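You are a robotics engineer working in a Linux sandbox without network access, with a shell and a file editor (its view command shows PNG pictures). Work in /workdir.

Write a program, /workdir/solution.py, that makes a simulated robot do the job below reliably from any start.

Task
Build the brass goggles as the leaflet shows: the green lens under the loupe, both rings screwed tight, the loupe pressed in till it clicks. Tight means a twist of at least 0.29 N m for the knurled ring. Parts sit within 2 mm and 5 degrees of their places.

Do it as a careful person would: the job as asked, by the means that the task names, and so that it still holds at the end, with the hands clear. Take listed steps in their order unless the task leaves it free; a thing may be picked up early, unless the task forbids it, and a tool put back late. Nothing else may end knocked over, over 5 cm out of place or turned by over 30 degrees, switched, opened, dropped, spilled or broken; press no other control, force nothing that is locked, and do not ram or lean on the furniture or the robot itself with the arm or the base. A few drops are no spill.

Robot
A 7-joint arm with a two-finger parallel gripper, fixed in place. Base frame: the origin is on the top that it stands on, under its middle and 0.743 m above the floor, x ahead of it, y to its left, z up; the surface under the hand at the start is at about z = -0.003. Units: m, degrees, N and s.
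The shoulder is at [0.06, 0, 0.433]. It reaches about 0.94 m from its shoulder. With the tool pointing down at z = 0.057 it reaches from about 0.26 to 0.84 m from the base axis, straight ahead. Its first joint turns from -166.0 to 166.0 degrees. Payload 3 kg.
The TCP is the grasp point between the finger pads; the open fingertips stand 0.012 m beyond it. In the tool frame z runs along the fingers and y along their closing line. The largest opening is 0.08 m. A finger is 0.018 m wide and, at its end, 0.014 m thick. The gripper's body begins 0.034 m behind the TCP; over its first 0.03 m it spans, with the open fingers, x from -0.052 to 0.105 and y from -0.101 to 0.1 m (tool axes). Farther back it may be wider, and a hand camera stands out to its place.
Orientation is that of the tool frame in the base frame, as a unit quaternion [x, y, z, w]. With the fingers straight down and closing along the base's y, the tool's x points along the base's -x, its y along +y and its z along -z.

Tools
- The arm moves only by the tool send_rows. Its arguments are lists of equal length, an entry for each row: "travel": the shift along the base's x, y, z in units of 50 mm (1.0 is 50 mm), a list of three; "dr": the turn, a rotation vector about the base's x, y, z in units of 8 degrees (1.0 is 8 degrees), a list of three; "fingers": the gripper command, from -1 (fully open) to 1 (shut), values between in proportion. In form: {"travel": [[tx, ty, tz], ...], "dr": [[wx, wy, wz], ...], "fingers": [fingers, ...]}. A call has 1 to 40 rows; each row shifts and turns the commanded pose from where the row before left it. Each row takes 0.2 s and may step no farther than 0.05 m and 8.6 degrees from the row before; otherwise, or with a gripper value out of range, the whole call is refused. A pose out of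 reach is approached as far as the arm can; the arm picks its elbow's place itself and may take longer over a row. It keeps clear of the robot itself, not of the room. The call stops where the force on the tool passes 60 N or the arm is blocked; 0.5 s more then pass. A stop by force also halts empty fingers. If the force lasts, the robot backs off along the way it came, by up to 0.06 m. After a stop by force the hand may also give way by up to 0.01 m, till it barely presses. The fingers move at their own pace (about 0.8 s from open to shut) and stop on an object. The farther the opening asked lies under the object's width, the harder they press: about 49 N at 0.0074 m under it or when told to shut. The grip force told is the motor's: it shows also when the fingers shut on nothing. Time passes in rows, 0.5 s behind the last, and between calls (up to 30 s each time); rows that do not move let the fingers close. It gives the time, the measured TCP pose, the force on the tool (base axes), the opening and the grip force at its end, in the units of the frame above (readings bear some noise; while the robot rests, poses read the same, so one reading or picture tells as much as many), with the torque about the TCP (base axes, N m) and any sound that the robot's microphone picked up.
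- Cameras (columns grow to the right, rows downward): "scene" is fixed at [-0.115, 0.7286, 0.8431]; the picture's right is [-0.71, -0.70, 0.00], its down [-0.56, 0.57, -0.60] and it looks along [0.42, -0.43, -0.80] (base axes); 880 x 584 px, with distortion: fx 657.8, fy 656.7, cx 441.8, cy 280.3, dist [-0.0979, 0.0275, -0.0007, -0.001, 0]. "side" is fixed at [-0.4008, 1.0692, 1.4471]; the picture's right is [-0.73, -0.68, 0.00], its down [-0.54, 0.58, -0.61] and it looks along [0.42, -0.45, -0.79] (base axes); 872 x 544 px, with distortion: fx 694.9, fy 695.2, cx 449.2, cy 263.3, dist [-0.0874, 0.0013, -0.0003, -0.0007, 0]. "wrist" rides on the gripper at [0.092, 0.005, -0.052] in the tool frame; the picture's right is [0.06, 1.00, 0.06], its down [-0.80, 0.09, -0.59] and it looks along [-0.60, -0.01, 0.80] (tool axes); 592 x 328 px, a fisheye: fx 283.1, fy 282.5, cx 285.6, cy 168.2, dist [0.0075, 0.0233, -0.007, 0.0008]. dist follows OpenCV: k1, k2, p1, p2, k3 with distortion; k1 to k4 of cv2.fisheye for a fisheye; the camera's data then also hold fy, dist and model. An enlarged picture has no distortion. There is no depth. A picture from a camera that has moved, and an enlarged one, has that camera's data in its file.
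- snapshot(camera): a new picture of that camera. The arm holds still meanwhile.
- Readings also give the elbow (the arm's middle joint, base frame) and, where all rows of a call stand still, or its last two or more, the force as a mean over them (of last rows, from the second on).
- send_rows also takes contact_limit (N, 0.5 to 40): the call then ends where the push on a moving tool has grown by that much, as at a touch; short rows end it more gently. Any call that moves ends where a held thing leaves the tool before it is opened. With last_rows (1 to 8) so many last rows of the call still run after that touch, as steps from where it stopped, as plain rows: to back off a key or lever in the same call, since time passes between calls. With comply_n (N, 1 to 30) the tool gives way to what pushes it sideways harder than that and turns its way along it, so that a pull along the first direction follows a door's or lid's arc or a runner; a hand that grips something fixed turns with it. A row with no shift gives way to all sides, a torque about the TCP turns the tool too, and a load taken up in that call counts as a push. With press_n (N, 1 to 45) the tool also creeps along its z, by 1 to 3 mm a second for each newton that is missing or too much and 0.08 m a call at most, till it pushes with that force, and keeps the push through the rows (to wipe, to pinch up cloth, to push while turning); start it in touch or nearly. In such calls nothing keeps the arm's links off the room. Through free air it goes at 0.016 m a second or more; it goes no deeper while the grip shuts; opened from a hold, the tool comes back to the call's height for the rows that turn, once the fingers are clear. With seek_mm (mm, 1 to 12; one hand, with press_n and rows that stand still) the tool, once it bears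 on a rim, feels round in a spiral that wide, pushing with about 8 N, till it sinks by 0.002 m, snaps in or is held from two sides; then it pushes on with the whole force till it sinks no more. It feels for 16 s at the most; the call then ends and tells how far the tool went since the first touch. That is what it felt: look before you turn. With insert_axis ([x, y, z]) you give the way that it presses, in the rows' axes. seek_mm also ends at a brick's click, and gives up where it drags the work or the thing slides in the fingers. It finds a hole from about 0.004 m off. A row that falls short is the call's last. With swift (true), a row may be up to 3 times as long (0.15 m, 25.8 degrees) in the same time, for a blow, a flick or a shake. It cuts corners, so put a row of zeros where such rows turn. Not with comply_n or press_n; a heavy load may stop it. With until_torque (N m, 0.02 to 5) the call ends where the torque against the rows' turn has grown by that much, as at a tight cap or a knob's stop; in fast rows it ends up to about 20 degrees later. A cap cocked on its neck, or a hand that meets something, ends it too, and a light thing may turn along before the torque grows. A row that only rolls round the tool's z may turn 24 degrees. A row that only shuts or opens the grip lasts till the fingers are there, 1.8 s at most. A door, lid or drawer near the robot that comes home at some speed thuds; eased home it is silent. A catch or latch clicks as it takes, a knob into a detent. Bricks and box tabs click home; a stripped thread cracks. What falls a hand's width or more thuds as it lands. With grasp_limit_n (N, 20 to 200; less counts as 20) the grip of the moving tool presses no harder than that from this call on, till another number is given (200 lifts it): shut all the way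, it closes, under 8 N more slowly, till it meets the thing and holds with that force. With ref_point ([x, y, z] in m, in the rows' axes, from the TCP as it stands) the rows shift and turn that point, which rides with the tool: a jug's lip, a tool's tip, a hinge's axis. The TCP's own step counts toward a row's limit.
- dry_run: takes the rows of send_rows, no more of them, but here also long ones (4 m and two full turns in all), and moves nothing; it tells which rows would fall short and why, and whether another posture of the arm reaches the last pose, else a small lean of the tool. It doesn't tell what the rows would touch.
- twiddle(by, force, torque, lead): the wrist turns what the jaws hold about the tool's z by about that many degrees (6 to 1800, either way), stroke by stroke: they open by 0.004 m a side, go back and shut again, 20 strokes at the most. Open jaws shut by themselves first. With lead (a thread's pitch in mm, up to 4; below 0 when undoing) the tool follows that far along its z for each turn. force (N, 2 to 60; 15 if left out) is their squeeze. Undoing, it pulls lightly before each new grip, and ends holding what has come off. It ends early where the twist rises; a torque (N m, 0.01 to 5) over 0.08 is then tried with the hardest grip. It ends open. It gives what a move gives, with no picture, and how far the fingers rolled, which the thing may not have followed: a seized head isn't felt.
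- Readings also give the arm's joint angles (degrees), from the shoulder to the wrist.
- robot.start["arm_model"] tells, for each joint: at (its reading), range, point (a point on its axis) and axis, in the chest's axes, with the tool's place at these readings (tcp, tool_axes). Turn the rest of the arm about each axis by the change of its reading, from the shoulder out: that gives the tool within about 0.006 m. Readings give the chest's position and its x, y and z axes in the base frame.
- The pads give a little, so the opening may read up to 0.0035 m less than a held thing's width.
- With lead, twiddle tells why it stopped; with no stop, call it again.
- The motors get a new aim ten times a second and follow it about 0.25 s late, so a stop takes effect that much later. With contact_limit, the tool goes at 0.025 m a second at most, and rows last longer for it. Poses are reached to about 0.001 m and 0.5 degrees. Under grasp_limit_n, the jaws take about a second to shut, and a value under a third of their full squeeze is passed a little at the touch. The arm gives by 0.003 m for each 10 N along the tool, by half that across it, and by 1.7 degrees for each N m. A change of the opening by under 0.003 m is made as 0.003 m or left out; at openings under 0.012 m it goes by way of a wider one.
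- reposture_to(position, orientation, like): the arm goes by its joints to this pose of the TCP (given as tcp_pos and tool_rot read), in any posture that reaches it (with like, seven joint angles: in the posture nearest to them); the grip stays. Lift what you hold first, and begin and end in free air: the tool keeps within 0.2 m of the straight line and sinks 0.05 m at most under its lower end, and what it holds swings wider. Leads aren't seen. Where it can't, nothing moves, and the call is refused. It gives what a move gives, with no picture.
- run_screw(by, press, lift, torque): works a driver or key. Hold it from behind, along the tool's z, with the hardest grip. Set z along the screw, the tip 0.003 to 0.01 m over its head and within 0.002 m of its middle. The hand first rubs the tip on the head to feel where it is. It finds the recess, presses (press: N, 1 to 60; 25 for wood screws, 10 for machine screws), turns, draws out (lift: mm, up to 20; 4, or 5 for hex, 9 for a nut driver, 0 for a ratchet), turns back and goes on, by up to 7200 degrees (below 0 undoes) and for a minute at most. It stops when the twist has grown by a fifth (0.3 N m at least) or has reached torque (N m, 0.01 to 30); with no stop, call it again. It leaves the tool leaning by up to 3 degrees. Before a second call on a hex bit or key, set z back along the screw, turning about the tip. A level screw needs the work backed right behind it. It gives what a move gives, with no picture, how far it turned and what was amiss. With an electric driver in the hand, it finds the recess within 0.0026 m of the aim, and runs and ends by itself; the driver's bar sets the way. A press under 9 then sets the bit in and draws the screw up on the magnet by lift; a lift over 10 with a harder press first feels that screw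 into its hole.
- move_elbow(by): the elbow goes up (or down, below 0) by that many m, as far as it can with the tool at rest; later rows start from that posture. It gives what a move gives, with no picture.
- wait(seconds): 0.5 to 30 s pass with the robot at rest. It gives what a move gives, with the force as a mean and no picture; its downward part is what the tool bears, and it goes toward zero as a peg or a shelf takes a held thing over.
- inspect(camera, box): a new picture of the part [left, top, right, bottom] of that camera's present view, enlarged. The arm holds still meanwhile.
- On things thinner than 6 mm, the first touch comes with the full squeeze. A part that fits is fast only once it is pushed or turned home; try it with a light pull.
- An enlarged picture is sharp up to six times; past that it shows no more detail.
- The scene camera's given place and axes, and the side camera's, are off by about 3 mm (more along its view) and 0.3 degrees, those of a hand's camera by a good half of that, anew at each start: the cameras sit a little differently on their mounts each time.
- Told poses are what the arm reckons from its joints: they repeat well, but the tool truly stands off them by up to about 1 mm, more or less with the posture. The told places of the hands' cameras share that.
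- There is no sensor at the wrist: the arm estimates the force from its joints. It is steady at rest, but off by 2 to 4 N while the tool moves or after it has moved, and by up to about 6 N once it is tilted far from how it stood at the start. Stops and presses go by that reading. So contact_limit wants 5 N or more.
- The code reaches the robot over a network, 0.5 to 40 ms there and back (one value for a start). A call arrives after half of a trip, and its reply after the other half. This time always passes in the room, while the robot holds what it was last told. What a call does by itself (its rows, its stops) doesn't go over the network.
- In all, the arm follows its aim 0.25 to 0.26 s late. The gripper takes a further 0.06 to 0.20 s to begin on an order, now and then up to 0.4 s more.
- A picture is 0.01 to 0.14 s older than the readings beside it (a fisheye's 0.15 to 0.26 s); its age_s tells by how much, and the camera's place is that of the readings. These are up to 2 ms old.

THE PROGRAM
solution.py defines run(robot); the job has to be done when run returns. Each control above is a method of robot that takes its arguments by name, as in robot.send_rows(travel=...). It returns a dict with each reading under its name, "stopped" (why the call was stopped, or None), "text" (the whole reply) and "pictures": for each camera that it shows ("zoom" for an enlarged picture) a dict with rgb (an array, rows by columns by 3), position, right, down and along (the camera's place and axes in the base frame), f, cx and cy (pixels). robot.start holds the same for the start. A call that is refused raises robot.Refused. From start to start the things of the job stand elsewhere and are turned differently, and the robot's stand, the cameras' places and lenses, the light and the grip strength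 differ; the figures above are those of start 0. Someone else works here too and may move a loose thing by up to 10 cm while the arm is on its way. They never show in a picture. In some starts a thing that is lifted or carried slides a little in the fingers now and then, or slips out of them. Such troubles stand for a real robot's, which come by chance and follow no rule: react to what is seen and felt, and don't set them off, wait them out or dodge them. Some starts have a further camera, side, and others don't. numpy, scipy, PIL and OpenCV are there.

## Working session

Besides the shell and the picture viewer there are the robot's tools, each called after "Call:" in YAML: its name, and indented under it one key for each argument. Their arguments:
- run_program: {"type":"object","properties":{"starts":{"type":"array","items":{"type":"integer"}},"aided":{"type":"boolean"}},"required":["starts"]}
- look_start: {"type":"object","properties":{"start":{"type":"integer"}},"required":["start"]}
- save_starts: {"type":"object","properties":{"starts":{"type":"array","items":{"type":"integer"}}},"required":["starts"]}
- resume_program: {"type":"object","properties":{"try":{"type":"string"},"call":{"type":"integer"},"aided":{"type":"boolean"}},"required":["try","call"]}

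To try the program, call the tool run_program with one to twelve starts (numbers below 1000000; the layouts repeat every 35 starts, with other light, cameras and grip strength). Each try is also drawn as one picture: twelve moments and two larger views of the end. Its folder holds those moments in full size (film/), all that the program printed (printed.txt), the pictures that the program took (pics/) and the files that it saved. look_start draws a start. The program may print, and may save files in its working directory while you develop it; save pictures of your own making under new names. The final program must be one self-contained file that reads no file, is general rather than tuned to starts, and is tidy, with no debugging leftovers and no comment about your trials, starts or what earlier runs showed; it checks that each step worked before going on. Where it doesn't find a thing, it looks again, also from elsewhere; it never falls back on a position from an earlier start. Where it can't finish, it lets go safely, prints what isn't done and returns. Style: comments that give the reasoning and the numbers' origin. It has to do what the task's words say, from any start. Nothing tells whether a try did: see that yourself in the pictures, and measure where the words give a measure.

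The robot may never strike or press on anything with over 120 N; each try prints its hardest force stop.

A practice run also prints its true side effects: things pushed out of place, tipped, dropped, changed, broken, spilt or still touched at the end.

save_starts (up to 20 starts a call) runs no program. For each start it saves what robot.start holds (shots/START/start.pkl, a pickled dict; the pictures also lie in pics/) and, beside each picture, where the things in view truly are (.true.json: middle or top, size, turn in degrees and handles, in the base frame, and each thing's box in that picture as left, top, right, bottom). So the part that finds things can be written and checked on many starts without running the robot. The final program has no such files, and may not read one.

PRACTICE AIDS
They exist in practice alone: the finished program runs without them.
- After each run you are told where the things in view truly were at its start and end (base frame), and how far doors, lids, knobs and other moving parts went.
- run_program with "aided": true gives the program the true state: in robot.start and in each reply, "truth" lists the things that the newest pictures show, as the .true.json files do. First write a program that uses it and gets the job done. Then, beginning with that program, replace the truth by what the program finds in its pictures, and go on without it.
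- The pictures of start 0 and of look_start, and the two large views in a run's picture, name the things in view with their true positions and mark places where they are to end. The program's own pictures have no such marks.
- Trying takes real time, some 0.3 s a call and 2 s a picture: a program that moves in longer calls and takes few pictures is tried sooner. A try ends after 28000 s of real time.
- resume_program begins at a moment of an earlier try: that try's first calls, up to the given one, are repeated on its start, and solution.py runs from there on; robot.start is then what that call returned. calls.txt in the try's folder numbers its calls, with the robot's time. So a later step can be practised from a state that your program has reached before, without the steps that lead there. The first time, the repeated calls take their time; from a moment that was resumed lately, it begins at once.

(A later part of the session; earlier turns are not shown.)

```bash
cd /workdir && cat src/p7_job.py
```

```text
# ---------------------------------------------------------------------------------------
# Grips
# ---------------------------------------------------------------------------------------

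# How far over a round part's foot the fingertips take it; half of a lens sinks into its cup.
TIP_HEIGHT = {RED_LENS: 8.9, GREEN_LENS: 8.9, GUARD: 2, RING: 4}


class Pinch:
    """Two opposite sides of a part for the pads to close on, in the part's own frame and mm:
    their distance, the point midway, the possible closing lines, and points of each side."""

    def __init__(self, across, centre, lines, sides):
        self.across, self.centre, self.lines = across, centre, lines
        self.sides = np.array(sides)[..., :3]

    def width(self, thing):
        return self.across * thing.scale


def wall(shape):
    """The pinch across a round part, or across the loupe's knob."""
    low, high, radius = shape.solids[0].figures[:3]
    return Pinch(2 * radius, (low + high) / 2 * Z, circle(1, 0, 24)[:, :3],
                 [segment(low * Z, high * Z, 12)])


# The loupe's lens is in the way of a finger that leans over its knob. From the knob's back to
# the far rim of the lens, though, it can be taken at any lean; and its lens, which stands on
# edge when it lies, can nearly always be reached by its two faces. On its head it offers its peg.
SPAN = Pinch(49.6, (18.9, 0, 42), turn(np.outer(np.add.outer((0, 180), (-12, 0, 12)), Z))[:, :3, 0],
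             [segment((0, 0, 39.2), (0, 0, 48), 8), segment((31.1, 0, 39.6), (31.1, 0, 44.6), 8)])
FACES = Pinch(5, (31.1, 0, 42.1), np.array([Z, -Z]), [circle(11.9, 42.1, 24, (31.1, 0))])
PEG = Pinch(5.9, (0, 0, 5), unit(corners(1, 0)), [segment(Z, PEG_LENGTH * Z, 8)])


def round_grips(thing):
    """Tool poses that take an upright round part by its wall, and their costs. In a tight
    place the pads' very edges will do."""
    heading, lean, higher, aside = grid(np.arange(0, 360, 7.5), np.arange(-32, 33, 8), (0, 2.5),
                                        (0, -10, 10))
    corner = 9 * np.abs(np.sin(np.radians(lean)))       # a leaning fingertip's corner dips
    height = np.maximum(TIP_HEIGHT[thing.shape] * thing.size, 1.5 + corner) + higher
    tips = np.outer(height, Z) + aside[:, None] * turn(np.outer(heading, Z))[:, :3, 0]
    goals = thing.pose @ pose(tips * MM) @ pointing_down(heading, lean) @ pose(-TIP * Z)
    return goals, np.abs(lean) / 6 + higher + np.abs(aside) / 2


def way_in(grips, width):
    """From where the hand goes in to each grip, and the openings that its fingers pass."""
    return -0.065 * grips[:, :3, 2], (width + 3.5 * MM, width + 9 * MM)


def lowest(tools, parts):
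    """How low some balls on the tool come at each of its poses."""
    return (tools[..., 2, :3] @ parts[:, :3].T + tools[..., 2, 3:] - parts[:, 3]).min(-1)


def rests(held, tilt):
    """The two poses over the origin in which the hand can lay a part down at some tilt."""
    if held.shape is LOUPE:
        spins = (-LOUPE_ROLL, LOUPE_ROLL)
    else:
        spins = (-90, 90) - bearing(held.pose[1, :3])       # the closing line lies level
    places = turn(-tilt * Y) @ turn(np.outer(spins, Z)) @ pose(-held.shape.middle * held.scale * Z)
    return np.array([pose(-held.at(place).points()[:, 2].min() * Z) @ place for place in places])


def turning_grips(pilot, thing, pinch, tilt, height=0.0):
    """Grips by which a part, however it lies, can be set down with its axis at some tilt,
    `height` over the bench. For each direction of the fingers the grip with room that has the
    part deepest between the pads is kept; the shallower that is, the more it costs."""
    fingers = np.vstack([finger_balls(pinch.width(thing) + more * MM) for more in (3.5, 9)])
    fingers = fingers[fingers[:, 2] > -15 * MM] + (0, 0, 0, 1.2 * MM)
    parts = np.vstack([fingers, pilot.hand + (0, 0, 0, 6 * MM)])
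    lines = pinch.lines @ thing.pose[:3, :3].T
    offsets = np.column_stack(grid(np.arange(-12, 13), 0, np.arange(-3, 18, 0.6))) * MM
    grips, costs = [thing.pose], [np.inf]
    for line, lean in itertools.product(lines[np.abs(lines[:, 2]) < 0.45], range(-64, 65, 4)):
        level = unit(np.cross(Z, line))
        centred = (pose(thing.point(*pinch.centre), np.c_[level, line, np.cross(level, line)])
                   @ turn(lean * Y))
        held = thing.at(inverse(centred) @ thing.pose)
        x, _, z = np.moveaxis(carried(held.pose, pinch.sides * held.scale)
                              + offsets[:, None, None], -1, 0) / MM
        hold = (np.minimum(9 - np.abs(x), 9 - np.abs(z - 3)) / 5).clip(0, 1).mean(2).min(1)
        tools = centred @ pose(-offsets)
        laid = (rests(held, tilt) @ inverse(held.pose))[:, None] @ pose(-offsets)
        fits = ((hold > 0.1) & (lowest(laid, parts).max(0) > -height)
                & (lowest(tools, parts) > pilot.room.level))
        fits[fits] = pilot.tool_gap(tools[fits], fingers) > 0
        if fits.any():
            grips.append(tools[(fits * hold).argmax()])
            costs.append(1.5 / (fits * hold).max())
    return np.array(grips), np.array(costs)


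# ---------------------------------------------------------------------------------------
# The job
# ---------------------------------------------------------------------------------------

HOVER = 0.022   # how far over the first touch a part is checked, with its seat still in sight

# What goes on each cup, from the bottom up.
STACKS = [("frame", "green lens", "first guard", "first ring"),
          ("frame", "red lens", "second guard", "second ring")]

# Where a round part's foot comes to lie in the frame, how far over that it may first touch, and
# how near it must be before it is let go (mm). A ring comes to lie on the start of its thread,
# near which it is never lifted again, for it would take the frame along. Three turns of 1.5 mm
# pitch then draw it down.
SEAT = {RED_LENS: (LEDGE, 8, 3), GREEN_LENS: (LEDGE, 8, 3), GUARD: (CUP_TOP, 8, 3),
        RING: (37.2, 12, 6)}
PITCH, TIGHT_FOOT = 1.5, 32.5
STAND_SEAT = STAND_SOCKET_TOP - PEG_LENGTH

# In N m. Tight is 0.29; a reading scatters by 0.1, and the wrist's friction adds up to 0.25.
SNUG_TWIST, TIGHT_TWIST, AMPLE_TWIST = 0.22, 0.36, 0.55


class Builder:
    """The steps of the job. Each begins from where things are, so it can be tried again."""

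    def __init__(self, robot):
        self.arm, self.things = Arm(robot), {}
        camera = Camera(robot.snapshot(camera="wrist")["pictures"]["wrist"], self.arm.tool)
        self.pilot = Pilot(self.arm, camera, self.things)
        self.scout = Scout(self.arm, camera, self.pilot)
        self.taken = None       # the held part's name, its width, and where the tool took it

    def pick(self, name, pinch, goals, costs):
        """Takes a part by the best of the grips, after a last look that it is still there."""
        arm, thing = self.arm, self.things[name]
        width = pinch.width(thing)
        backs, openings = way_in(goals, width)
        index = self.pilot.reach(goals, costs, backs, openings)
        view = self.scout.zoom(thing.middle, 0.045)
        if not self.scout.measure(name, [view], thing, freedom(3, 1, 1, thing.shape is LOUPE)):
            self.scout.lose(name, thing)
            raise Setback(f"the {name} is no longer where it was")
        seen = self.things[name]
        if length(seen.middle - thing.middle) > 6 * MM or abs(seen.tilt - thing.tilt) > 5:
            raise Setback(f"the {name} has shifted")
        goal = pose(seen.middle - thing.middle) @ goals[index]
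        arm.jaws(max(openings))
        if (not arm.line(pose(backs[index] / 8) @ goal, contact_limit=TOUCH)
                or arm.feel(goal) > 2.5 * MM):
            self.scout.lose(name, seen)
            raise Setback(f"the fingers met something on their way to the {name}")
        arm.jaws(0, grasp_limit_n=200 if thing.shape is LOUPE else 35)
        if abs(arm.opening - width) > 2.5 * MM:
            self.scout.lose(name, seen)
            raise Setback(f"the fingers missed the {name}")
        self.taken = name, width, goal
        self.pilot.held = seen.at(inverse(goal) @ self.things.pop(name).pose)
        # An upright part may sit in something, so it is drawn out along its axis.
        arm.shift(0.04 * (seen.pose[:3, 2] if seen.tilt < 20 else Z), speed=0.04)
        self.measure_held()

    def take(self, name, pinch, grips_for):
        """Picks a part; one that lies so that no grip has room is first laid out better."""
        for _ in range(4):
            with contextlib.suppress(NoRoom):
                return self.pick(name, pinch, *grips_for(self.scout.where(name)))
            self.lay_out(name)
        raise Setback(f"the {name} does not come to lie right")

    def lay_out(self, name):
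        """Moves a part to a clear spot, and turns it as near upright as the hand can. That is
        by a quarter turn at most, so one that is upside down goes by way of its edge."""
        thing = self.scout.where(name)
        if thing.shape is LOUPE:
            # From its head it only has to be leant well over, and then settles on its side.
            ways = [(pinch, 90) for pinch in (FACES, SPAN, wall(LOUPE))]
            ways += [(PEG, tilt) for tilt in (120, 135, HEADSTAND_TILT)]
        else:
            ways = [(wall(thing.shape), tilt) for tilt in (0, 90, 97, 180)]
        for pinch, tilt in ways:
            with contextlib.suppress(NoRoom):
                self.pick(name, pinch, *turning_grips(self.pilot, thing, pinch, tilt))
                break
        else:
            raise Setback(f"the hand cannot get at the {name}")
        self.put_down(tilt)

    def put_down(self, tilt):
        """Lays the held part on a clear spot; on its side, so that its next grip has room."""
        pilot, held = self.pilot, self.pilot.held
        spots, costs = self.scout.clear_spots()
        way, spot, heading = grid((0, 1), range(len(spots)), np.arange(0, 360, 20))
        places = pose(spots[spot]) @ turn(np.outer(heading, Z))
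        # A little chance keeps a part from being laid down in the same awkward way twice.
        costs = costs[spot] + 2 * RANDOM.random(len(spot))
        pinch, height = (SPAN, STAND_SEAT) if held.shape is LOUPE else (wall(held.shape), 0)
        for side, rest in enumerate(rests(held, 90)) if tilt else ():
            grips, holds = turning_grips(pilot, held.at(places[0] @ rest), pinch, 0,
                                         height * held.scale)
            grips = places[way == side] @ inverse(places[0]) @ grips[holds.argmin()]
            crowding = pilot.weigh(grips, holds.min(), *way_in(grips, pinch.width(held)))[0]
            costs[way == side] += crowding.clip(0, 40)
        self.lower(None, places @ rests(held, tilt)[way], costs, 2 * MM, 5 * MM)
        self.let_go()
        self.scout.look_again(self.taken[0])

    def measure_held(self):
        """Sees how the part lies in the fingers now; it may have slid."""
        held = self.pilot.held
        guess, loupe = held.at(self.arm.tool @ held.pose), held.shape is LOUPE
        view = self.scout.zoom(guess.middle, 0.055 if loupe else 0.04)
        if visible_edges(view, guess, ())[0].sum() < 70:
            return      # the fingers hide it, so that a fit would be worse than none
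        for spread in (freedom(2, 2, 4, 4 * loupe), freedom(4, 4, 10, 10 * loupe)):
            share, seen = fit([view], guess, spread, tries=16)
            if share > FOUND:
                self.pilot.held = seen.at(inverse(view.tool) @ seen.pose)
                return
        raise Setback(f"the {self.taken[0]} is not in the fingers as it was taken")

    def lower(self, base, seats, costs, depth, allowance):
        """Lowers the held part into the best of the seats. It may touch `depth` above the seat
        and must get within `allowance` of it. The part and the thing that it goes onto, its
        base, are measured from one pose of the arm, so that the arm's own errors cancel."""
        arm, pilot, scout = self.arm, self.pilot, self.scout
        sure = base == "frame"      # the rings may hide the frame, but its jig keeps it in place
        for _ in range(6):
            planned = seats @ inverse(pilot.held.pose)
            index = pilot.reach(planned, costs, (depth + HOVER) * Z)
            if base:
                before, point = self.things[base], seats[index, :3, 3]
                view = scout.zoom(point, 0.05)
                doubt = not (scout.measure(base, [view], before, freedom(1.5, 0.5, 0, 0.5)) or sure)
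                if doubt and length(scout.look_again(base).middle - before.middle) > 5 * MM:
                    raise Setback(f"the {base} has shifted")
                seats = pose(self.things[base].point(*before.local(point)) - point) @ seats
                if doubt:
                    sure = True
                    continue
            self.measure_held()
            goal = seats[index] @ inverse(pilot.held.pose)
            if (length((goal - planned[index])[:3, 3]) > 4 * MM
                    or length(turn_between(goal, planned[index])) > 4):
                continue
            if arm.line(pose((depth + 3 * MM) * Z) @ goal, contact_limit=TOUCH):
                if arm.feel(pose(-MM * Z) @ goal) > allowance + MM and base:
                    arm.wiggle()
                if (arm.tool - goal)[2, 3] < allowance:
                    return
            arm.line(pose((depth + HOVER) * Z) @ goal, 0.03)
        raise Setback(f"the {self.taken[0]} does not go into its seat")

    def let_go(self):
        """Opens a little, rises clear, and only then opens wide."""
        arm, held = self.arm, self.pilot.held
        if held:
            self.things[self.taken[0]], self.pilot.held = held.at(arm.tool @ held.pose), None
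        arm.jaws(max(arm.asked, arm.opening + 10 * MM * (arm.asked == 0)))
        if arm.tool[2, 3] < 0.1:
            arm.shift(0.05 * Z)
        arm.jaws(FULL_OPENING)

    def lies_at(self, name, seat, within):
        """Whether a part, as last seen, stands upright at a point of the frame (in its mm)."""
        thing = self.scout.where(name)
        off = self.things["frame"].local(thing.pose[:3, 3]) - seat
        return max(length(off[:2]), abs(off[2])) < within and thing.tilt < 3.5

    def view_seat(self, seat, count):
        """Close views of a point of the frame. They also tell how the frame lies now, for it
        has a little play in its jig."""
        frame = self.things["frame"]
        views = self.scout.close_views(frame.point(*seat) + 0.012 * Z, 0.055, count)
        self.scout.measure("frame", views, frame, freedom(1, 0.4, 0, 1))
        return views

    def check(self, name, seat, within):
        """Looks whether a part that was let go sits in its seat; in doubt, from more sides."""
        for count in (2, 4):
            views = self.view_seat(seat, count)
            found = self.scout.measure(name, views, self.things[name],
                                       freedom(1.5, 1.5, 3, 2 * (name == "loupe")))
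            if found and self.lies_at(name, seat, within):
                return
        if not found:
            self.scout.lose(name, self.things[name])
        raise Setback(f"the {name} does not sit right")

    def survey(self):
        self.arm.jaws(FULL_OPENING)
        self.arm.shift(max(0.37 - self.arm.tool[2, 3], 0) * Z, speed=0.15)
        self.scout.take_stock()

    def uncover(self, name):
        """Takes the loupe away to its stand if it lies across a part."""
        way_up = self.things[name].points() + np.linspace(0, 0.03, 7)[:, None, None] * Z
        if "loupe" in self.things and self.things["loupe"].distance(way_up).min() < 3 * MM:
            self.stand_loupe()

    def make_room(self):
        """Moves out any part that the hand could hardly get at once the cups are built up."""
        frame, things = self.things["frame"], self.things
        rings = {cup: Thing(RING, pose(frame.point(*cup, CUP_TOP)), frame.size) for cup in CUPS}
        for name in STACKS[0][1:] + STACKS[1][1:]:
            thing = self.scout.where(name)
            if frame.distance(thing.middle) < 0.1:
                pinch, (grips, costs) = wall(thing.shape), round_grips(thing)
                things.update(rings)
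                later = self.pilot.weigh(grips, costs, *way_in(grips, pinch.width(thing)))[0]
                for cup in CUPS:
                    del things[cup]
                if np.isfinite(later).sum() < 10:
                    self.uncover(name)
                    with contextlib.suppress(NoRoom):
                        self.pick(name, pinch, grips, costs)
                    if self.pilot.held:
                        self.put_down(0)

    def mount(self, name, cup, within=1.5):
        """Sets a lens, a guard or a ring on one of the cups, unless it sits there already."""
        shape, base = SHAPES[name], STACKS[cup][STACKS[cup].index(name) - 1]
        foot, depth, allowance = SEAT[shape]
        seat = np.r_[CUPS[cup], foot]
        if self.lies_at(name, seat, within):
            return
        # The part beneath may have come off again; a few mm are only the frame's play in its jig.
        if base != "frame":
            self.mount(base, cup, 8)
        self.uncover(name)
        self.take(name, wall(shape), round_grips)
        # A part has to pass over the one beneath it, which has a little play on its cup.
        frame = self.things["frame"]
        point = frame.point(*seat)
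        if base != "frame":
            point[:2] = self.things[base].middle[:2]
        # A guard's spokes go along the strap, as on the leaflet. Leaning fingers would meet the
        # cup before a lens is right down, so they may let it slide the last bit.
        spin, short = grid(np.arange(0, 360, 60 if shape is GUARD else 10), (0, 1.5, 3, 4.5))
        seats = pose(point + np.outer(short, Z) * MM, frame.pose[:3, :3]) @ turn(np.outer(spin, Z))
        self.lower(base, seats, 2 * short, depth * frame.scale, allowance * MM)
        self.let_go()
        self.check(name, seat, 1.5)

    def tighten(self, opening):
        """Turns the ring on in small steps with the hardest grip; its seat stiffens by only
        0.05 N m a degree. Tells the twist reached, over what the wrist reads when it turns
        nothing; only the mean of three steps counts, or one less twice its scatter."""
        arm = self.arm
        idle = np.mean([arm.roll(1) for _ in range(5)])
        arm.jaws(0, grasp_limit_n=200)
        twists, reached = [0, 0], 0
        while reached < AMPLE_TWIST and len(twists) < 16:
            twists.append(arm.roll(2) - idle)
            reached = max(reached, np.mean(twists[-3:]), twists[-1] - 0.2)
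        arm.jaws(opening)
        return reached

    def screw_down(self, ring, first, stroke, opening):
        """Turns a ring clockwise, stroke by stroke from the first pose, and tells whether it
        got tight. A light grip runs it down, so that it cannot be driven hard into its seat."""
        arm, rolled, snug, before = self.arm, 0, False, 0
        fall = max(self.things["frame"].local(ring.pose[:3, 3])[2] - TIGHT_FOOT, 0)

        def sunk(angle):
            return pose(-min(PITCH * angle / 360, fall) * ring.scale * Z) @ first

        while rolled < 5 * 360:
            arm.line(sunk(rolled))
            if snug:
                twist = self.tighten(opening)
                # Where the pads slide short of an ample twist, two tight turns are the proof.
                if twist >= AMPLE_TWIST or min(twist, before) > TIGHT_TWIST:
                    return True
                snug, before = twist > SNUG_TWIST, twist
            else:
                arm.jaws(0, grasp_limit_n=20)
                if abs(arm.opening - wall(RING).width(ring)) > 2.5 * MM:
                    return False
                free = arm.line(sunk(rolled + stroke) @ turn(stroke * Z), until_torque=0.35)
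                snug = not free or arm.torque[2] > SNUG_TWIST or rolled > 3 * 360
                arm.jaws(opening)
            rolled += max(length(turn_between(first, arm.tool)), 10)
        return False

    def screw_on(self, name, cup):
        """Sets a ring on its thread, runs it down, and draws it tight."""
        arm, pilot, tight = self.arm, self.pilot, np.r_[CUPS[cup], TIGHT_FOOT]
        if not self.lies_at(name, tight + 2 * Z, 4.2):          # not on its thread yet
            self.mount(name, cup)
        frame, ring = self.things["frame"], self.things[name]
        # The gap between the rings is 24 mm, so the 14 mm fingers may open only a little.
        opening = wall(RING).width(ring) + 5 * MM
        centre = np.r_[frame.point(*tight)[:2], ring.point(0, 0, TIP_HEIGHT[RING])[2] + TIP]
        goals = pose(centre) @ pointing_down(np.arange(0, 360, 10), 0)
        room = pilot.roll_room(goals, pilot.weigh(goals, 0, 0.04 * Z, [opening])[1])
        costs = np.where(room > 10, 500 / (room + 1), np.inf)      # about the strokes needed
        index = pilot.reach(goals, costs, 0.04 * Z, [opening])
        arm.jaws(opening + 2 * MM)
        if not arm.line(goals[index], 0.02, contact_limit=TOUCH):
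            self.scout.lose(name, ring)
            raise Setback(f"the fingers met something on their way to the {name}")
        arm.jaws(opening)
        first = goals[index] @ turn(-room[index] * Z)
        done = self.screw_down(ring, first, 2 * room[index], opening)
        self.let_go()
        self.things[name] = ring.at(pose(frame.point(*tight)))
        self.check(name, tight, 1.5)
        if not done:
            raise Setback(f"the {name} is not tight")

    def plugging_grips(self, pinch, seats, easy_lean):
        """Grips on the loupe, costed also by how well it can then be plugged into one of the
        seats: with room for the arm, with little lean, and not seen end-on by the camera."""
        loupe, pilot = self.things["loupe"], self.pilot
        grips, costs = turning_grips(pilot, loupe, pinch, 0, seats[0, 2, 3] - pilot.room.level)
        axes = loupe.pose[:3, 2] @ grips[:, :3, :3]
        costs += ((angle_between(axes, -Z) / easy_lean) ** 2
                  + 8 * (axes @ unit(self.scout.camera.mount[:3, 3])) ** 4)
        return grips, np.min([pilot.weigh(seat @ inverse(loupe.pose) @ grips, costs, 0.033 * Z,
                                          [pinch.width(loupe) + more for more in (0, 0.01)])[0]
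                              for seat in seats], 0)

    def stand_loupe(self):
        """The loupe lies on its side, but must be held from above to go into the frame; its
        stand holds it upright while the hand changes its grip."""
        if self.scout.where("loupe").tilt < 25:
            return
        stand = self.scout.where("stand")
        seats = (stand.pose @ pose(STAND_SEAT * stand.scale * Z)
                 @ turn(np.outer((45, 135, 225, 315), Z)))      # the square peg fits four ways
        self.take("loupe", SPAN, lambda _: self.plugging_grips(SPAN, seats, 45))
        self.lower("stand", seats, 0, PEG_LENGTH * stand.scale, 4 * MM)
        self.let_go()
        if self.scout.look_again("loupe").tilt > 25:
            raise Setback("the loupe does not stand in its stand")

    def press(self, most):
        """Pushes down in steps of 5 N until something clicks, giving way to any push sideways:
        the arm yields by 0.3 mm a newton along the tool and by half that across it."""
        arm = self.arm
        first, floor = arm.force * (1, 1, 0), arm.tool[2, 3] - 7 * MM
        for _ in range(16):
            if arm.clicked or arm.force[2] > most or arm.tool[2, 3] < floor:
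                break
            arm.shift((arm.force - first) * (0.1, 0.1, 0) * MM - 1.5 * MM * Z)
        arm.line(arm.tool)

    def fit_loupe(self):
        """Plugs the loupe into the frame, with its lens over the green one."""
        arm, scale = self.arm, self.things["frame"].scale
        seat = np.r_[SOCKET_AT, SOCKET_TOP - PEG_LENGTH]
        if not self.lies_at("loupe", seat, 4):
            self.stand_loupe()
            self.view_seat(seat, 3)
            seats = self.things["frame"].pose @ pose(seat * scale) @ turn([225 * Z])
            self.pick("loupe", wall(LOUPE), *self.plugging_grips(wall(LOUPE), seats, 8))
            arm.clicked = False
            self.lower("frame", seats, 0, PEG_LENGTH * scale, 5 * MM)
            self.press(25)                      # more would slide the knob through the pads
            self.let_go()
        if not arm.clicked:
            top = self.things["loupe"].point(0, 0, LOUPE_LENGTH)
            goals = pose(top + (TIP + 4 * MM) * Z) @ pointing_down(np.arange(0, 360, 15), 0)
            arm.jaws(0)
            goal = goals[self.pilot.reach(goals, 0, 0.02 * Z)]
            arm.line(pose(-8 * MM * Z) @ goal, 0.01, contact_limit=TOUCH)
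            self.press(48)                      # push fits take up to 42 N; the arm stops at 60
            self.let_go()
        self.check("loupe", seat, 1.2)
        if not arm.clicked:
            raise Setback("the loupe has not clicked")

    def recover(self):
        """Frees the hand after a setback. A part still held is set down where it came from, or
        failing that where it is."""
        arm, pilot, held = self.arm, self.pilot, self.pilot.held
        arm.rest()
        if held:
            name, width, origin = self.taken
            with contextlib.suppress(Setback):
                if arm.opening > width - 3 * MM:
                    with contextlib.suppress(NoRoom):
                        pilot.reach((pose(0.03 * Z) @ origin)[None], 0)
                    arm.shift((origin - arm.aim)[2, 3] * Z, speed=0.015, contact_limit=TOUCH)
            pilot.held = None
            self.scout.lose(name, held.at(arm.tool @ held.pose))
        with contextlib.suppress(Setback):
            self.let_go()

    def withdraw(self):
        next(self.scout.viewpoints(self.things["frame"].middle, 0.3, 1))

    def steps(self):
        """The leaflet's steps in order, each as (title, method, its arguments)."""
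        return [("find the kit", self.survey),
                ("make room round the frame", self.make_room),
                ("set the green lens in its cup", self.mount, "green lens", 0),
                ("set the red lens in its cup", self.mount, "red lens", 1),
                ("put a guard over the green lens", self.mount, "first guard", 0),
                ("put a guard over the red lens", self.mount, "second guard", 1),
                ("screw a ring over the green lens", self.screw_on, "first ring", 0),
                ("screw a ring over the red lens", self.screw_on, "second ring", 1),
                ("click the loupe in", self.fit_loupe),
                ("take the hand away", self.withdraw)]

    def build(self):
        """Takes the steps one by one; a step that keeps failing ends the job."""
        steps = self.steps()
        for index, (_, step, *arguments) in enumerate(steps):
            reasons = []
            while len(reasons) < 10 and max(map(reasons.count, reasons), default=0) < 4:
                self.pilot.whim = 2 * len(reasons)
                try:
                    step(*arguments)
                    break
                except Exception as setback:    # whatever it was, the hand must come free safely
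                    reasons.append(str(setback))
                    self.recover()
            else:
                print(f"Stopped because {reasons[-1]}. Not done:",
                      "; ".join(title for title, *_ in steps[index:]))
                return
        print("The goggles are built.")


def run(robot):
    Builder(robot).build()
```

```bash
cd /workdir && cp -r src dev/src_031 && cat dev/v.sh && cat dev/tw.py && cat src/p4_arm.py && cat runs/031_start323/printed.txt | tail -20; ls runs/031_start323 | grep -v jpg
```

```text
#!/bin/bash
# v.sh RUN START A B [grep -v pattern]
awk "\$2>=$3 && \$2<=$4" /workdir/runs/$1_start$2/out.txt | awk '!/weigh/ || /ok 0/' | grep -vE "MEAS True|repo|${5:-ZZZ}" | cut -c6- | sed -E "s/\{'contact_limit': 7\}/CL/; s/\{'stopped': .stopped in (row [0-9]+):/\1/; s/ s[01]\.[0-9]+$//; s/send t[0-9]+//; s/\[0\. 0\. 0\.\] r0/jaws/; s/ Tz -?0\.[01][0-9]?//; s/ best inf.*//" | tr -s ' ' | cut -c1-150
import sys,re
for d in sys.argv[1:]:
    o=''; on=False
    for l in open(d+'/out.txt'):
        w=l.split()
        if 'STEP screw_on' in l: on=True; o+='\n'+d[-3:]+' @%s:'%w[1]
        if 'STEP fit_loupe' in l: on=False
        if not on: continue
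        m=re.search(r'\] r(-?\d+) .*Tz (\S+) w(\S+)/(\d+)',l)
        if m:
            r,tz,wd,f=int(m[1]),float(m[2]),m[3],int(m[4])
            if 'until_torque' in l: o+=' %d°%d%s'%(-r,tz*100,'!' if 'stopped' in l else '')
            elif "_n': 200" in l: o+=' [%dN %d|'%(f,tz*100)
            elif r==-2 and f>10: o+=' %d'%(tz*100)
        if 'TWIST' in l: o+=' =%s]'%w[3]
        if ' AT ' in l and 'ring' in l: o+=' z'+re.search(r'(\S+) *\]',l)[1]
    print(o)

# ---------------------------------------------------------------------------------------
# The robot
# ---------------------------------------------------------------------------------------

ROW_SHIFT, ROW_TURN, ROW_TIME, MOST_ROWS = 0.05, 8.0, 0.2, 40    # send_rows' units and limit
TOUCH = 7       # N; the arm's force reading alone wanders by up to 4


class Chain:
    """The arm's kinematics, from robot.start["arm_model"]; postures come in stacks."""

    def __init__(self, start):
        model = start["arm_model"]
        chest = pose(start["chest position"], np.transpose(start["chest axes"]))
        self.at = np.array(model["at"])
        self.low, self.high = np.transpose(model["range"])
        self.points = carried(chest, model["point"])
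        self.axes = unit(np.array(model["axis"]) @ chest[:3, :3].T)
        axes = Rotation.from_matrix(np.transpose(model["tool_axes"])).as_matrix()
        self.tool = chest @ pose(model["tcp"], axes)

    def forward(self, postures):
        """The tool's poses, and a point on each joint's axis and that axis."""
        link = pose(np.zeros((len(postures), 3)))
        points, axes = [], []
        for point, axis, change in zip(self.points, self.axes, (postures - self.at).T):
            points.append(link[:, :3, :3] @ point + link[:, :3, 3])
            axes.append(link[:, :3, :3] @ axis)
            link = link @ pose(point) @ turn(np.outer(change, axis)) @ pose(-point)
        return link @ self.tool, np.stack(points, 1), np.stack(axes, 1)

    def solve(self, postures, goals, rounds, spare=False):
        """Postures that reach the goals by the least change, as the robot's own rows do, and
        whether they do. With `spare` the free elbow also draws the joints off their limits."""
        postures = np.array(np.broadcast_to(postures, (len(goals), 7)))
        middle, half = (self.high + self.low) / 2, (self.high - self.low) / 2
        for left in range(rounds, -1, -1):
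            tools, points, axes = self.forward(postures)
            error = np.c_[(goals - tools)[:, :3, 3], np.radians(turn_between(tools, goals))]
            if not left:
                return postures, length(error) < 0.5 * MM
            rates = np.concatenate([np.cross(axes, tools[:, None, :3, 3] - points), axes], -1)
            jacobian = np.swapaxes(rates, 1, 2)
            wish = np.zeros(postures.shape + (1,))
            if spare and left > 5:
                off = (postures - middle) / half
                wish[..., 0] = -0.25 * off ** 7 - 0.15 * off * [0, 0, 1, 0, 0, 0, 0]
            damped = jacobian @ rates + 1e-4 * np.eye(6)
            step = wish + rates @ np.linalg.solve(damped, error[..., None] - jacobian @ wish)
            step = np.degrees(step[..., 0])
            step /= np.maximum(1, np.abs(step).max(1, keepdims=True) / 20)
            postures = np.clip(postures + step, self.low, self.high)

    def margin(self, postures):
        """How far each posture's tightest joint is from its limit."""
        return np.minimum(postures - self.low, self.high - postures).min(-1)

    def arm_balls(self, postures):
        """Balls over the forearm and the wrist's housing, in the base frame."""
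        _, points, axes = self.forward(postures)
        elbow, wrist = points[:, 3], points[:, 5]
        centres = [elbow] + [wrist - back * axes[:, 4] for back in np.linspace(0, 0.36, 7)]
        centres += [wrist - back * axes[:, 4] + out * axes[:, 5]
                    for back, out in ((0, 0.07), (0.06, 0.06), (0.12, 0.04))]
        centres = np.stack(centres, 1)
        return np.concatenate([centres, np.full(centres.shape[:2] + (1,), 0.06)], -1)


class Arm:
    """Sends the robot's calls and keeps its newest readings."""

    def __init__(self, robot):
        self.robot = robot
        self.chain = Chain(robot.start)
        self.clicked = False
        self.read(robot.start)
        self.aim = self.tool            # the commanded pose, from which rows count
        self.asked = self.opening       # the opening asked

    def read(self, reply):
        self.force, self.torque = np.array(reply["force"]), np.array(reply["wrist_torque"])
        self.clicked |= any(word in str(reply.get("heard")) for word in ("snap", "click"))
        self.tool = pose(reply["tcp_pos"], Rotation.from_quat(reply["tool_rot"]).as_matrix())
        self.posture = np.array(reply["joint angles"])
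        self.opening = reply["gripper_width"]
        self.stop = reply["stopped"] or ""

    def call(self, name, **arguments):
        """Runs a control after which the commanded pose is where the tool stands."""
        self.read(getattr(self.robot, name)(**arguments))
        self.aim = self.tool
        if "left the tool" in self.stop:
            raise Setback("the part slipped out of the fingers")

    def rows(self, count, shift=np.zeros(3), spin=np.zeros(3), **options):
        fingers = float(np.clip(1 - 2 * self.asked / FULL_OPENING, -1, 1))
        self.call("send_rows", travel=[(shift / count / ROW_SHIFT).tolist()] * count,
                  dr=[(spin / count / ROW_TURN).tolist()] * count, fingers=[fingers] * count,
                  **options)

    def line(self, goal, speed=0.06, **options):
        """Moves the tool straight to a pose; tells whether it got there without a stop."""
        shift, spin = (goal - self.aim)[:3, 3], turn_between(self.aim, goal)
        count = max(length(shift) / (speed * ROW_TIME), length(spin) / ROW_TURN, 1)
        self.rows(int(min(np.ceil(count), MOST_ROWS)), shift, spin, **options)
        if not self.stop:
            self.aim = goal
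        return not self.stop

    def feel(self, goal):
        """Creeps toward a pose until something is in the way; tells how far short it stays."""
        unloaded = self.force
        if not self.line(goal, 0.008, contact_limit=TOUCH):
            # The arm draws back from a touch by some 2 mm, and a part that only caught on a
            # chamfer slides on; so it goes on in steps, by the force read at rest.
            way = (goal - self.aim)[:3, 3]
            steps = int(length(way) / (1.2 * MM)) + 1
            for _ in range(steps):
                self.shift(way / steps)
                if (unloaded - self.force) @ unit(way) > TOUCH:
                    break
            self.line(self.tool)
        return length((goal - self.tool)[:3, 3])

    def wiggle(self):
        """Feels round with a light push down, so that a part caught on a rim slips in."""
        self.rows(3, press_n=8, seek_mm=3, insert_axis=(-Z).tolist())

    def shift(self, vector, **options):
        return self.line(pose(vector) @ self.aim, **options)

    def roll(self, angle):
        """Turns the downward tool clockwise; tells the torque against that."""
        self.line(self.aim @ turn(angle * Z))
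        return self.torque[2]

    def jaws(self, opening, **options):
        aim, self.asked = self.aim, min(opening, FULL_OPENING)
        self.rows(2, **options)
        self.aim = aim

    def swing(self, posture):
        """Moves by the joints, in legs short enough to follow the path that was checked; a leg
        that the robot refuses is halved. Tells whether it got there."""
        first = self.posture
        legs = int(np.abs((posture - first)[:6]).max() // 50) + 1
        waypoints = list(np.linspace(posture, first, legs + 1)[:-1])
        while waypoints:
            goal = self.chain.forward(waypoints[-1][None])[0][0]
            try:
                self.call("reposture_to", position=goal[:3, 3].tolist(),
                          orientation=Rotation.from_matrix(goal[:3, :3]).as_quat().tolist(),
                          like=waypoints[-1].tolist())
            except self.robot.Refused:
                if length(waypoints[-1] - first) < 10:
                    return False
                waypoints.append((waypoints[-1] + first) / 2)
                continue
            if self.stop:
                raise Setback(f"the arm stopped on its way: {self.stop}")
            self.aim, first = goal, waypoints.pop()
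        return True

    def rest(self):
        """Lets the arm settle, for a picture is up to a quarter of a second old."""
        self.read(self.robot.wait(seconds=0.5))
The goggles are built.
calls.txt
film
film.png
out.txt
pics
printed.txt
rec.pkl
room.pkl
room.png
sb365.pkl
solution.py
st1.pkl
st121.pkl
st147.pkl
st177.pkl
st203.pkl
st284.pkl
st365.pkl
st377.pkl
st489.pkl
st94.pkl
```

```bash
cd /workdir && dev/v.sh 031 323 160 300 | cut -c1-220
```

```text
164 FIT#27 0.94 green lens [319.7 381.9 25.2] tilt0.2 yaw-20.6 d [ 0.4 -0.2 0.3] r [-0. -0. -0.]
166 FIT#28 0.85 lens guard [319.2 382.4 63.8] tilt0.0 yaw-30.9 d [0. 0.1 0. ] r [0. 0.1 0. ]
167 [ 0.4 -0.2 -18.7] r0 CL p [320.6 382.3 58.8] F [0.5, 0.5, 0.2] w44.9/37 
168 [ 0. 0. -12.2] r0 CL p [320.2 382.6 47.1] F [0.1, 0.4, 1.6] w44.9/37 
169 jaws p [320.2 382.6 47.1] F [0.2, 0.1, 0.7] w54.8/0 
170 [ 0. 0. 50.] r0 p [320.1 382.5 96.6] F [0.4, 1.0, -0.2] w54.8/0 
171 jaws p [320.1 382.5 96.5] F [0.3, 1.2, 0.1] w79.8/0 
177 FIT#29 0.88 goggle frame [320.4 421.7 -5.8] tilt0.0 yaw-90.9 d [-0.1 0.3 -0.2] r [0. 0. 0.]
177 FIT#30 0.89 lens guard [319.9 382.5 33. ] tilt0.1 yaw-30.9 d [ 0.4 0.4 -0.7] r [ 0. -0. 0.]
177 FIT#31 0.74 lens guard [319.8 382.5 43.7] tilt179.8 yaw-31.0 d [-0.1 0. -0.7] r [ 0.1 0.2 -0. ]
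177 AT first guard True [ 0. 0.1 -0.3] tilt0.1
177 STEP mount second guard 1
177 STEP mount red lens 1 8
177 AT red lens True [ 0.6 0.4 -0. ] tilt0.3
180 FIT#32 0.88 lens guard [286.2 587. -5.9] tilt0.2 yaw5.4 d [-1.7 0.6 1. ] r [ 0. -0.2 0. ]
180 FIT#33 0.57 lens guard [286.4 586.8 5.4] tilt179.0 yaw5.4 d [ 0.1 -0.1 -0.1] r [ 0.7 0.9 -0. ]
181 jaws p [288.4 586.3 72.1] F [0.3, 0.1, 0.4] w54.8/0 
182 [ -1.7 0.6 -55.9] r-0 CL p [286.6 586.6 16.3] F [1.1, 0.8, 0.1] w54.8/0 
183 [ 0. 0. -8.1] r0 CL p [286.8 586.7 8.4] F [1.2, 1.4, 1.3] w54.8/0 
184 jaws {'grasp_limit_n': 35} p [286.8 586.7 8.4] F [1.3, 1.3, 1.4] w44.5/38 
185 [-0.1 -0. 40. ] r0 p [286.4 586.7 48.2] F [0.7, 0.1, 0.2] w44.5/37 
187 FIT#34 0.84 lens guard [286.1 587.5 33.9] tilt0.1 yaw4.5 d [-0.3 0.7 -0.2] r [-0. 0.3 0. ]
190 FIT#35 0.88 red lens [321.6 460.1 24.9] tilt0.3 yaw19.3 d [ 0.3 -0. -0.1] r [-0. 0. -0.]
192 FIT#36 0.88 lens guard [321.8 460.1 63.6] tilt0.1 yaw-30.7 d [ 0. -0.2 -0.2] r [-0.1 0. -0. ]
193 [ 0.2 -0. -19.2] r-0 CL p [321.3 459.4 58.5] F [0.5, -0.4, -0.7] w44.5/37 
194 [ 0. 0. -12.2] r0 CL p [321.9 459.6 47.6] F [0.8, 1.2, 2.2] w44.5/37 
195 jaws p [321.8 459.4 46.3] F [1.2, 1.6, -0.2] w54.6/0 
196 [ 0. 0. 50.] r0 p [321. 459.2 95.8] F [1.1, 0.5, -0.3] w54.6/0 
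197 jaws p [321.1 459.3 95.8] F [1.3, 0.4, -0.3] w79.6/0 
203 FIT#37 0.76 goggle frame [320.3 421.4 -6.2] tilt0.0 yaw-91.0 d [-0. -0.2 -0.3] r [ 0. 0. -0.1]
203 FIT#38 0.94 lens guard [321.7 460.4 33. ] tilt0.1 yaw-30.7 d [-0.2 -0.1 -1. ] r [-0. -0. -0.]
203 FIT#39 0.77 lens guard [321.7 460.4 43.7] tilt179.6 yaw-30.7 d [ 0. -0.1 -0.6] r [-0.4 -0.1 0. ]
203 AT second guard True [ 0.1 0.7 -0. ] tilt0.1
203 STEP screw_on first ring 0
203 STEP mount first ring 0
203 STEP mount first guard 0 8
203 AT first guard True [-0.2 0.2 0. ] tilt0.1
207 FIT#40 0.85 knurled ring [390.8 53.1 -5.9] tilt0.1 yaw-7.5 d [ 0. 1.6 -0.3] r [-0.1 -0. 0. ]
207 FIT#41 0.45 knurled ring [390.5 52.7 12.8] tilt179.2 yaw-7.5 d [-0.2 -0.3 -1. ] r [ 0.8 -0.3 -0. ]
208 jaws p [390.9 51.2 76.2] F [0.6, 0.7, 1.3] w62.5/0 
209 [ 0. 1.6 -57.2] r0 CL p [391.1 53.6 18.6] F [0.8, 0.3, 0.7] w62.5/0 
210 [ 0. 0. -8.1] r0 CL p [391.4 53.3 10.4] F [0.8, 0.4, 0.1] w62.5/0 
211 jaws {'grasp_limit_n': 35} p [390.7 52.7 10.3] F [1.1, 0.2, 0.2] w52.4/36 
212 [-0. 0.1 40. ] r0 p [391.3 53.3 50. ] F [-0.1, -0.6, -0.8] w52.4/37 
214 FIT#42 0.74 knurled ring [391.1 53.6 33.7] tilt0.3 yaw-7.3 d [-0.2 0.3 -0.2] r [-0.2 0.1 -0. ]
219 FIT#43 0.84 lens guard [319.4 382.7 33.1] tilt0.1 yaw-30.9 d [-0.5 0.2 0. ] r [ 0. -0. 0.]
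219 FIT#44 0.75 lens guard [319.4 382.8 43.8] tilt179.9 yaw-30.7 d [ 0. 0.1 -0.6] r [-0. -0. 0.2]
221 FIT#45 0.81 knurled ring [320. 383.1 64.5] tilt0.1 yaw-1.2 d [ 0.1 0.2 -1.6] r [ 0.2 -0.2 -0. ]
222 [ -0.5 0.3 -17.4] r0 CL p [319.9 382.1 64.6] F [1.7, 0.4, 0.1] w51.9/35 
223 [ 0. 0. -16.4] r0 CL p [319.9 383. 49.8] F [1.0, 0.4, 0.5] w51.9/35 row 11 TOUCH
224 [-0.1 -0.2 -0.6] r0 p [319.9 383. 49.8] F [1.2, 0.4, 0.5] w51.9/35 
225 [-0.1 -0.2 -0.6] r0 p [319.9 383. 49.8] F [0.6, -0.1, 3.1] w51.9/35 
226 [0.2 0.4 1.3] r0 p [319.8 382.9 49.8] F [1.1, 0.4, 0.3] w51.9/35 
227 jaws p [319.9 382.9 49.8] F [1.0, 0.5, 0.3] w61.9/0 
228 [ 0. 0. 50.] r0 p [319.5 382.2 100. ] F [1.2, -0.2, 0.8] w61.9/0 
229 jaws p [319.6 382.3 100. ] F [1.1, -0.4, 1.0] w80.0/0 
235 FIT#46 0.86 goggle frame [320.5 422. -6.1] tilt0.0 yaw-90.7 d [0.1 0.5 0.1] r [0. 0. 0.3]
235 FIT#47 0.80 knurled ring [319.9 382.8 31.9] tilt0.1 yaw-1.3 d [ 0.4 -0.2 -0.6] r [ 0. -0.1 0. ]
235 FIT#48 0.49 knurled ring [319.3 383.2 47.4] tilt173.6 yaw-1.3 d [-0.7 1.5 -4. ] r [ 6.5 0.8 -0.1]
235 AT first ring True [ 0. -0.1 -0.4] tilt0.1
237 jaws p [319.9 383.2 87.8] F [-0.1, 1.1, 0.6] w60.9/0 
238 [ -0. -0. -40.] r0 CL p [320.1 382.8 48.4] F [0.6, 0.2, 0.0] w60.9/0 
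239 jaws p [320.1 382.8 48.4] F [0.8, 0.1, 0.3] w57.9/0 
240 [0. 0. 0.] r85 p [319.9 382.8 48.7] F [0.5, 0.9, 0.6] w57.9/0 
241 jaws {'grasp_limit_n': 20} p [319.9 382.8 48.7] F [1.5, 0.2, 0.7] w52.9/18 
242 [ 0. 0. -0.7] r-170 {'until_torque': 0.35} p [319.8 382.3 48.4] F [-0.3, 0.5, 0.0] w52.9/17 
243 jaws p [320.1 382.5 48.6] F [0.9, 0.1, 0.1] w58.9/0 
244 [ 0. 0. -0.] r170 p [320.1 382.7 48.3] F [0.6, 1.0, -0.3] w58.9/0 
245 jaws {'grasp_limit_n': 20} p [319.6 382.9 49.1] F [0.9, 0.1, 0.9] w52.4/18 
246 [ 0. 0. -0.7] r-170 {'until_torque': 0.35} p [319.8 382.5 48.5] F [-0.1, 0.4, 0.6] w52.4/18 
247 jaws p [319.8 382.5 48.4] F [0.3, 0.4, 0.4] w58.3/0 
248 [0. 0. 0.] r170 p [319.8 382.8 48.4] F [1.4, 0.7, 0.5] w58.3/0 
249 jaws {'grasp_limit_n': 20} p [319.9 382.7 48.4] F [1.5, 0.9, 0.5] w52.9/18 
250 [ 0. 0. -0.7] r-170 {'until_torque': 0.35} p [319.5 382.6 48.2] F [0.9, 0.0, 0.6] w52.9/18 
251 jaws p [320.1 383. 48.5] F [0.5, -0.2, 0.8] w58.9/0 
252 [ 0. 0. -0.] r170 p [319.6 382.8 48.1] F [1.6, 0.3, -1.0] w58.9/0 
253 jaws {'grasp_limit_n': 20} p [319.6 382.9 49.1] F [0.9, -0.8, 2.1] w52.4/18 
254 [ 0. 0. -0.7] r-170 {'until_torque': 0.35} p [319.4 382.5 48.5] F [-1.0, 1.5, 0.5] w52.4/17 
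255 jaws p [320. 382.8 48.4] F [0.5, 0.6, 1.2] w58.3/0 
256 [ 0. 0. -0.] r170 p [319.8 382.5 48.2] F [0.4, -0.3, 1.2] w58.3/0 
257 jaws {'grasp_limit_n': 20} p [319.7 382.7 48.2] F [0.1, 0.2, 1.0] w52.8/18 
258 [ 0. 0. -0.7] r-170 {'until_torque': 0.35} p [319.7 382.1 48.1] F [-0.5, 0.2, 0.9] w52.8/18 
259 jaws p [319.7 382.5 48.3] F [0.8, -0.6, 0.5] w58.8/0 
260 [0. 0. 0.] r170 p [319.3 382.5 48. ] F [1.6, 1.1, 0.6] w58.8/0 
261 jaws {'grasp_limit_n': 20} p [319.8 383.2 48. ] F [-0.1, -0.5, 1.5] w52.4/18 
262 [ 0. 0. -0.7] r-170 {'until_torque': 0.35} p [318.5 382.7 47.9] F [-2.6, 0.0, 0.6] Tz 0.41 w52.4/18 
263 jaws p [320.1 382.7 48. ] F [0.8, -0.8, -0.7] w58.3/0 
264 [ 0. 0. -0.] r170 p [319.5 382.6 48.6] F [0.1, 0.3, -0.5] w58.3/0 
265 [0. 0. 0.] r-1 p [319.4 382.8 48.7] F [-0.3, 0.9, 0.0] w58.3/0 
266 [0. 0. 0.] r-1 p [319.4 382.7 48.6] F [0.0, 1.3, 0.1] w58.3/0 
267 [0. 0. 0.] r-1 p [319.4 382.7 48.6] F [0.8, 0.6, 1.1] w58.3/0 
268 [0. 0. 0.] r-1 p [319.4 382.7 48.6] F [0.4, -0.5, 1.1] w58.3/0 
269 [0. 0. 0.] r-1 p [319.4 382.7 48.5] F [0.3, 0.2, 0.3] w58.3/0 
270 jaws {'grasp_limit_n': 200} p [319.4 382.6 48.5] F [0.4, 1.0, 0.2] w52.5/38 
271 [0. 0. 0.] r-2 p [319.1 382.7 48.6] F [-2.2, -0.5, 2.4] Tz 0.35 w52.5/37 
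272 [0. 0. 0.] r-2 p [319.2 382.7 48.6] F [-2.4, -0.9, 1.7] Tz 0.48 w52.5/37 
273 [0. 0. 0.] r-2 p [319.2 382.7 48.7] F [-2.0, -0.9, 1.9] Tz 0.6 w52.5/37 
274 [0. 0. 0.] r-2 p [319.2 382.7 48.7] F [-2.2, -0.6, 1.6] Tz 0.74 w52.5/37 
275 jaws p [320.5 382.7 48.9] F [0.1, -0.2, 0.4] w58.5/0 
275 TWIST 0.67
276 jaws p [320.4 382.7 48.9] F [0.1, -0.1, 0.4] w58.5/0 
277 [ 0. 0. 50.] r0 p [320.2 382.2 98.5] F [0.1, -0.4, 1.0] w58.5/0 
278 jaws p [320.2 382.2 98.4] F [0.3, -0.4, 1.0] w80.0/0 
284 FIT#49 0.87 goggle frame [319.9 421.5 -5.9] tilt0.0 yaw-91.6 d [-0.6 -0.5 0.2] r [ 0. 0. -0.9]
284 FIT#50 0.75 knurled ring [318.7 382.5 27.6] tilt0.1 yaw-0.0 d [-1.3 -0.3 0.2] r [ 0.1 0. -0. ]
284 FIT#51 0.49 knurled ring [318.7 382.8 45.9] tilt179.0 yaw-0.0 d [-0.1 0.2 -1.3] r [-0.7 0.7 -0. ]
284 AT first ring True [-0.2 -0.1 -0. ] tilt0.1
284 STEP screw_on second ring 1
284 STEP mount second ring 1
284 STEP mount second guard 1 8
284 AT second guard True [ 0.2 0.7 -0.3] tilt0.1
287 FIT#52 0.87 knurled ring [400.5 210.8 -5.8] tilt0.1 yaw-6.9 d [ 0.5 1.5 -2.3] r [-0. 0.1 0. ]
287 FIT#53 0.58 knurled ring [400.5 211.5 11.8] tilt178.5 yaw-6.9 d [-0. 0.9 -2. ] r [ 1.5 -0. 0. ]
288 jaws p [400.2 209.2 77.8] F [0.5, 0.3, 0.5] w63.0/0 
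289 [ 0.5 1.5 -59.1] r0 CL p [400.6 210.4 18.2] F [1.0, 0.6, -0.1] w63.0/0 
290 [ 0. 0. -8.1] r0 CL p [401.1 210.8 10.1] F [0.4, -0.4, 1.3] w63.0/0 
291 jaws {'grasp_limit_n': 35} p [401.2 210.8 10.2] F [0.5, -0.3, 1.2] w52.4/37 
292 [ 0.1 0. 40. ] r0 p [400.1 210.7 49.9] F [1.0, -0.5, -0.1] w52.4/36 
294 FIT#54 0.80 knurled ring [401. 210.8 34.6] tilt0.1 yaw-7.0 d [0.9 0. 0.8] r [-0. -0.1 0. ]
299 FIT#55 0.92 lens guard [322.1 461.6 32.9] tilt0.1 yaw-32.0 d [ 0.4 1.2 -0.1] r [-0. 0. -1.3]
299 FIT#56 0.72 lens guard [322.3 461.4 43.9] tilt179.9 yaw-32.0 d [ 0.2 -0.3 -0.3] r [-0. 0. -0.]
```

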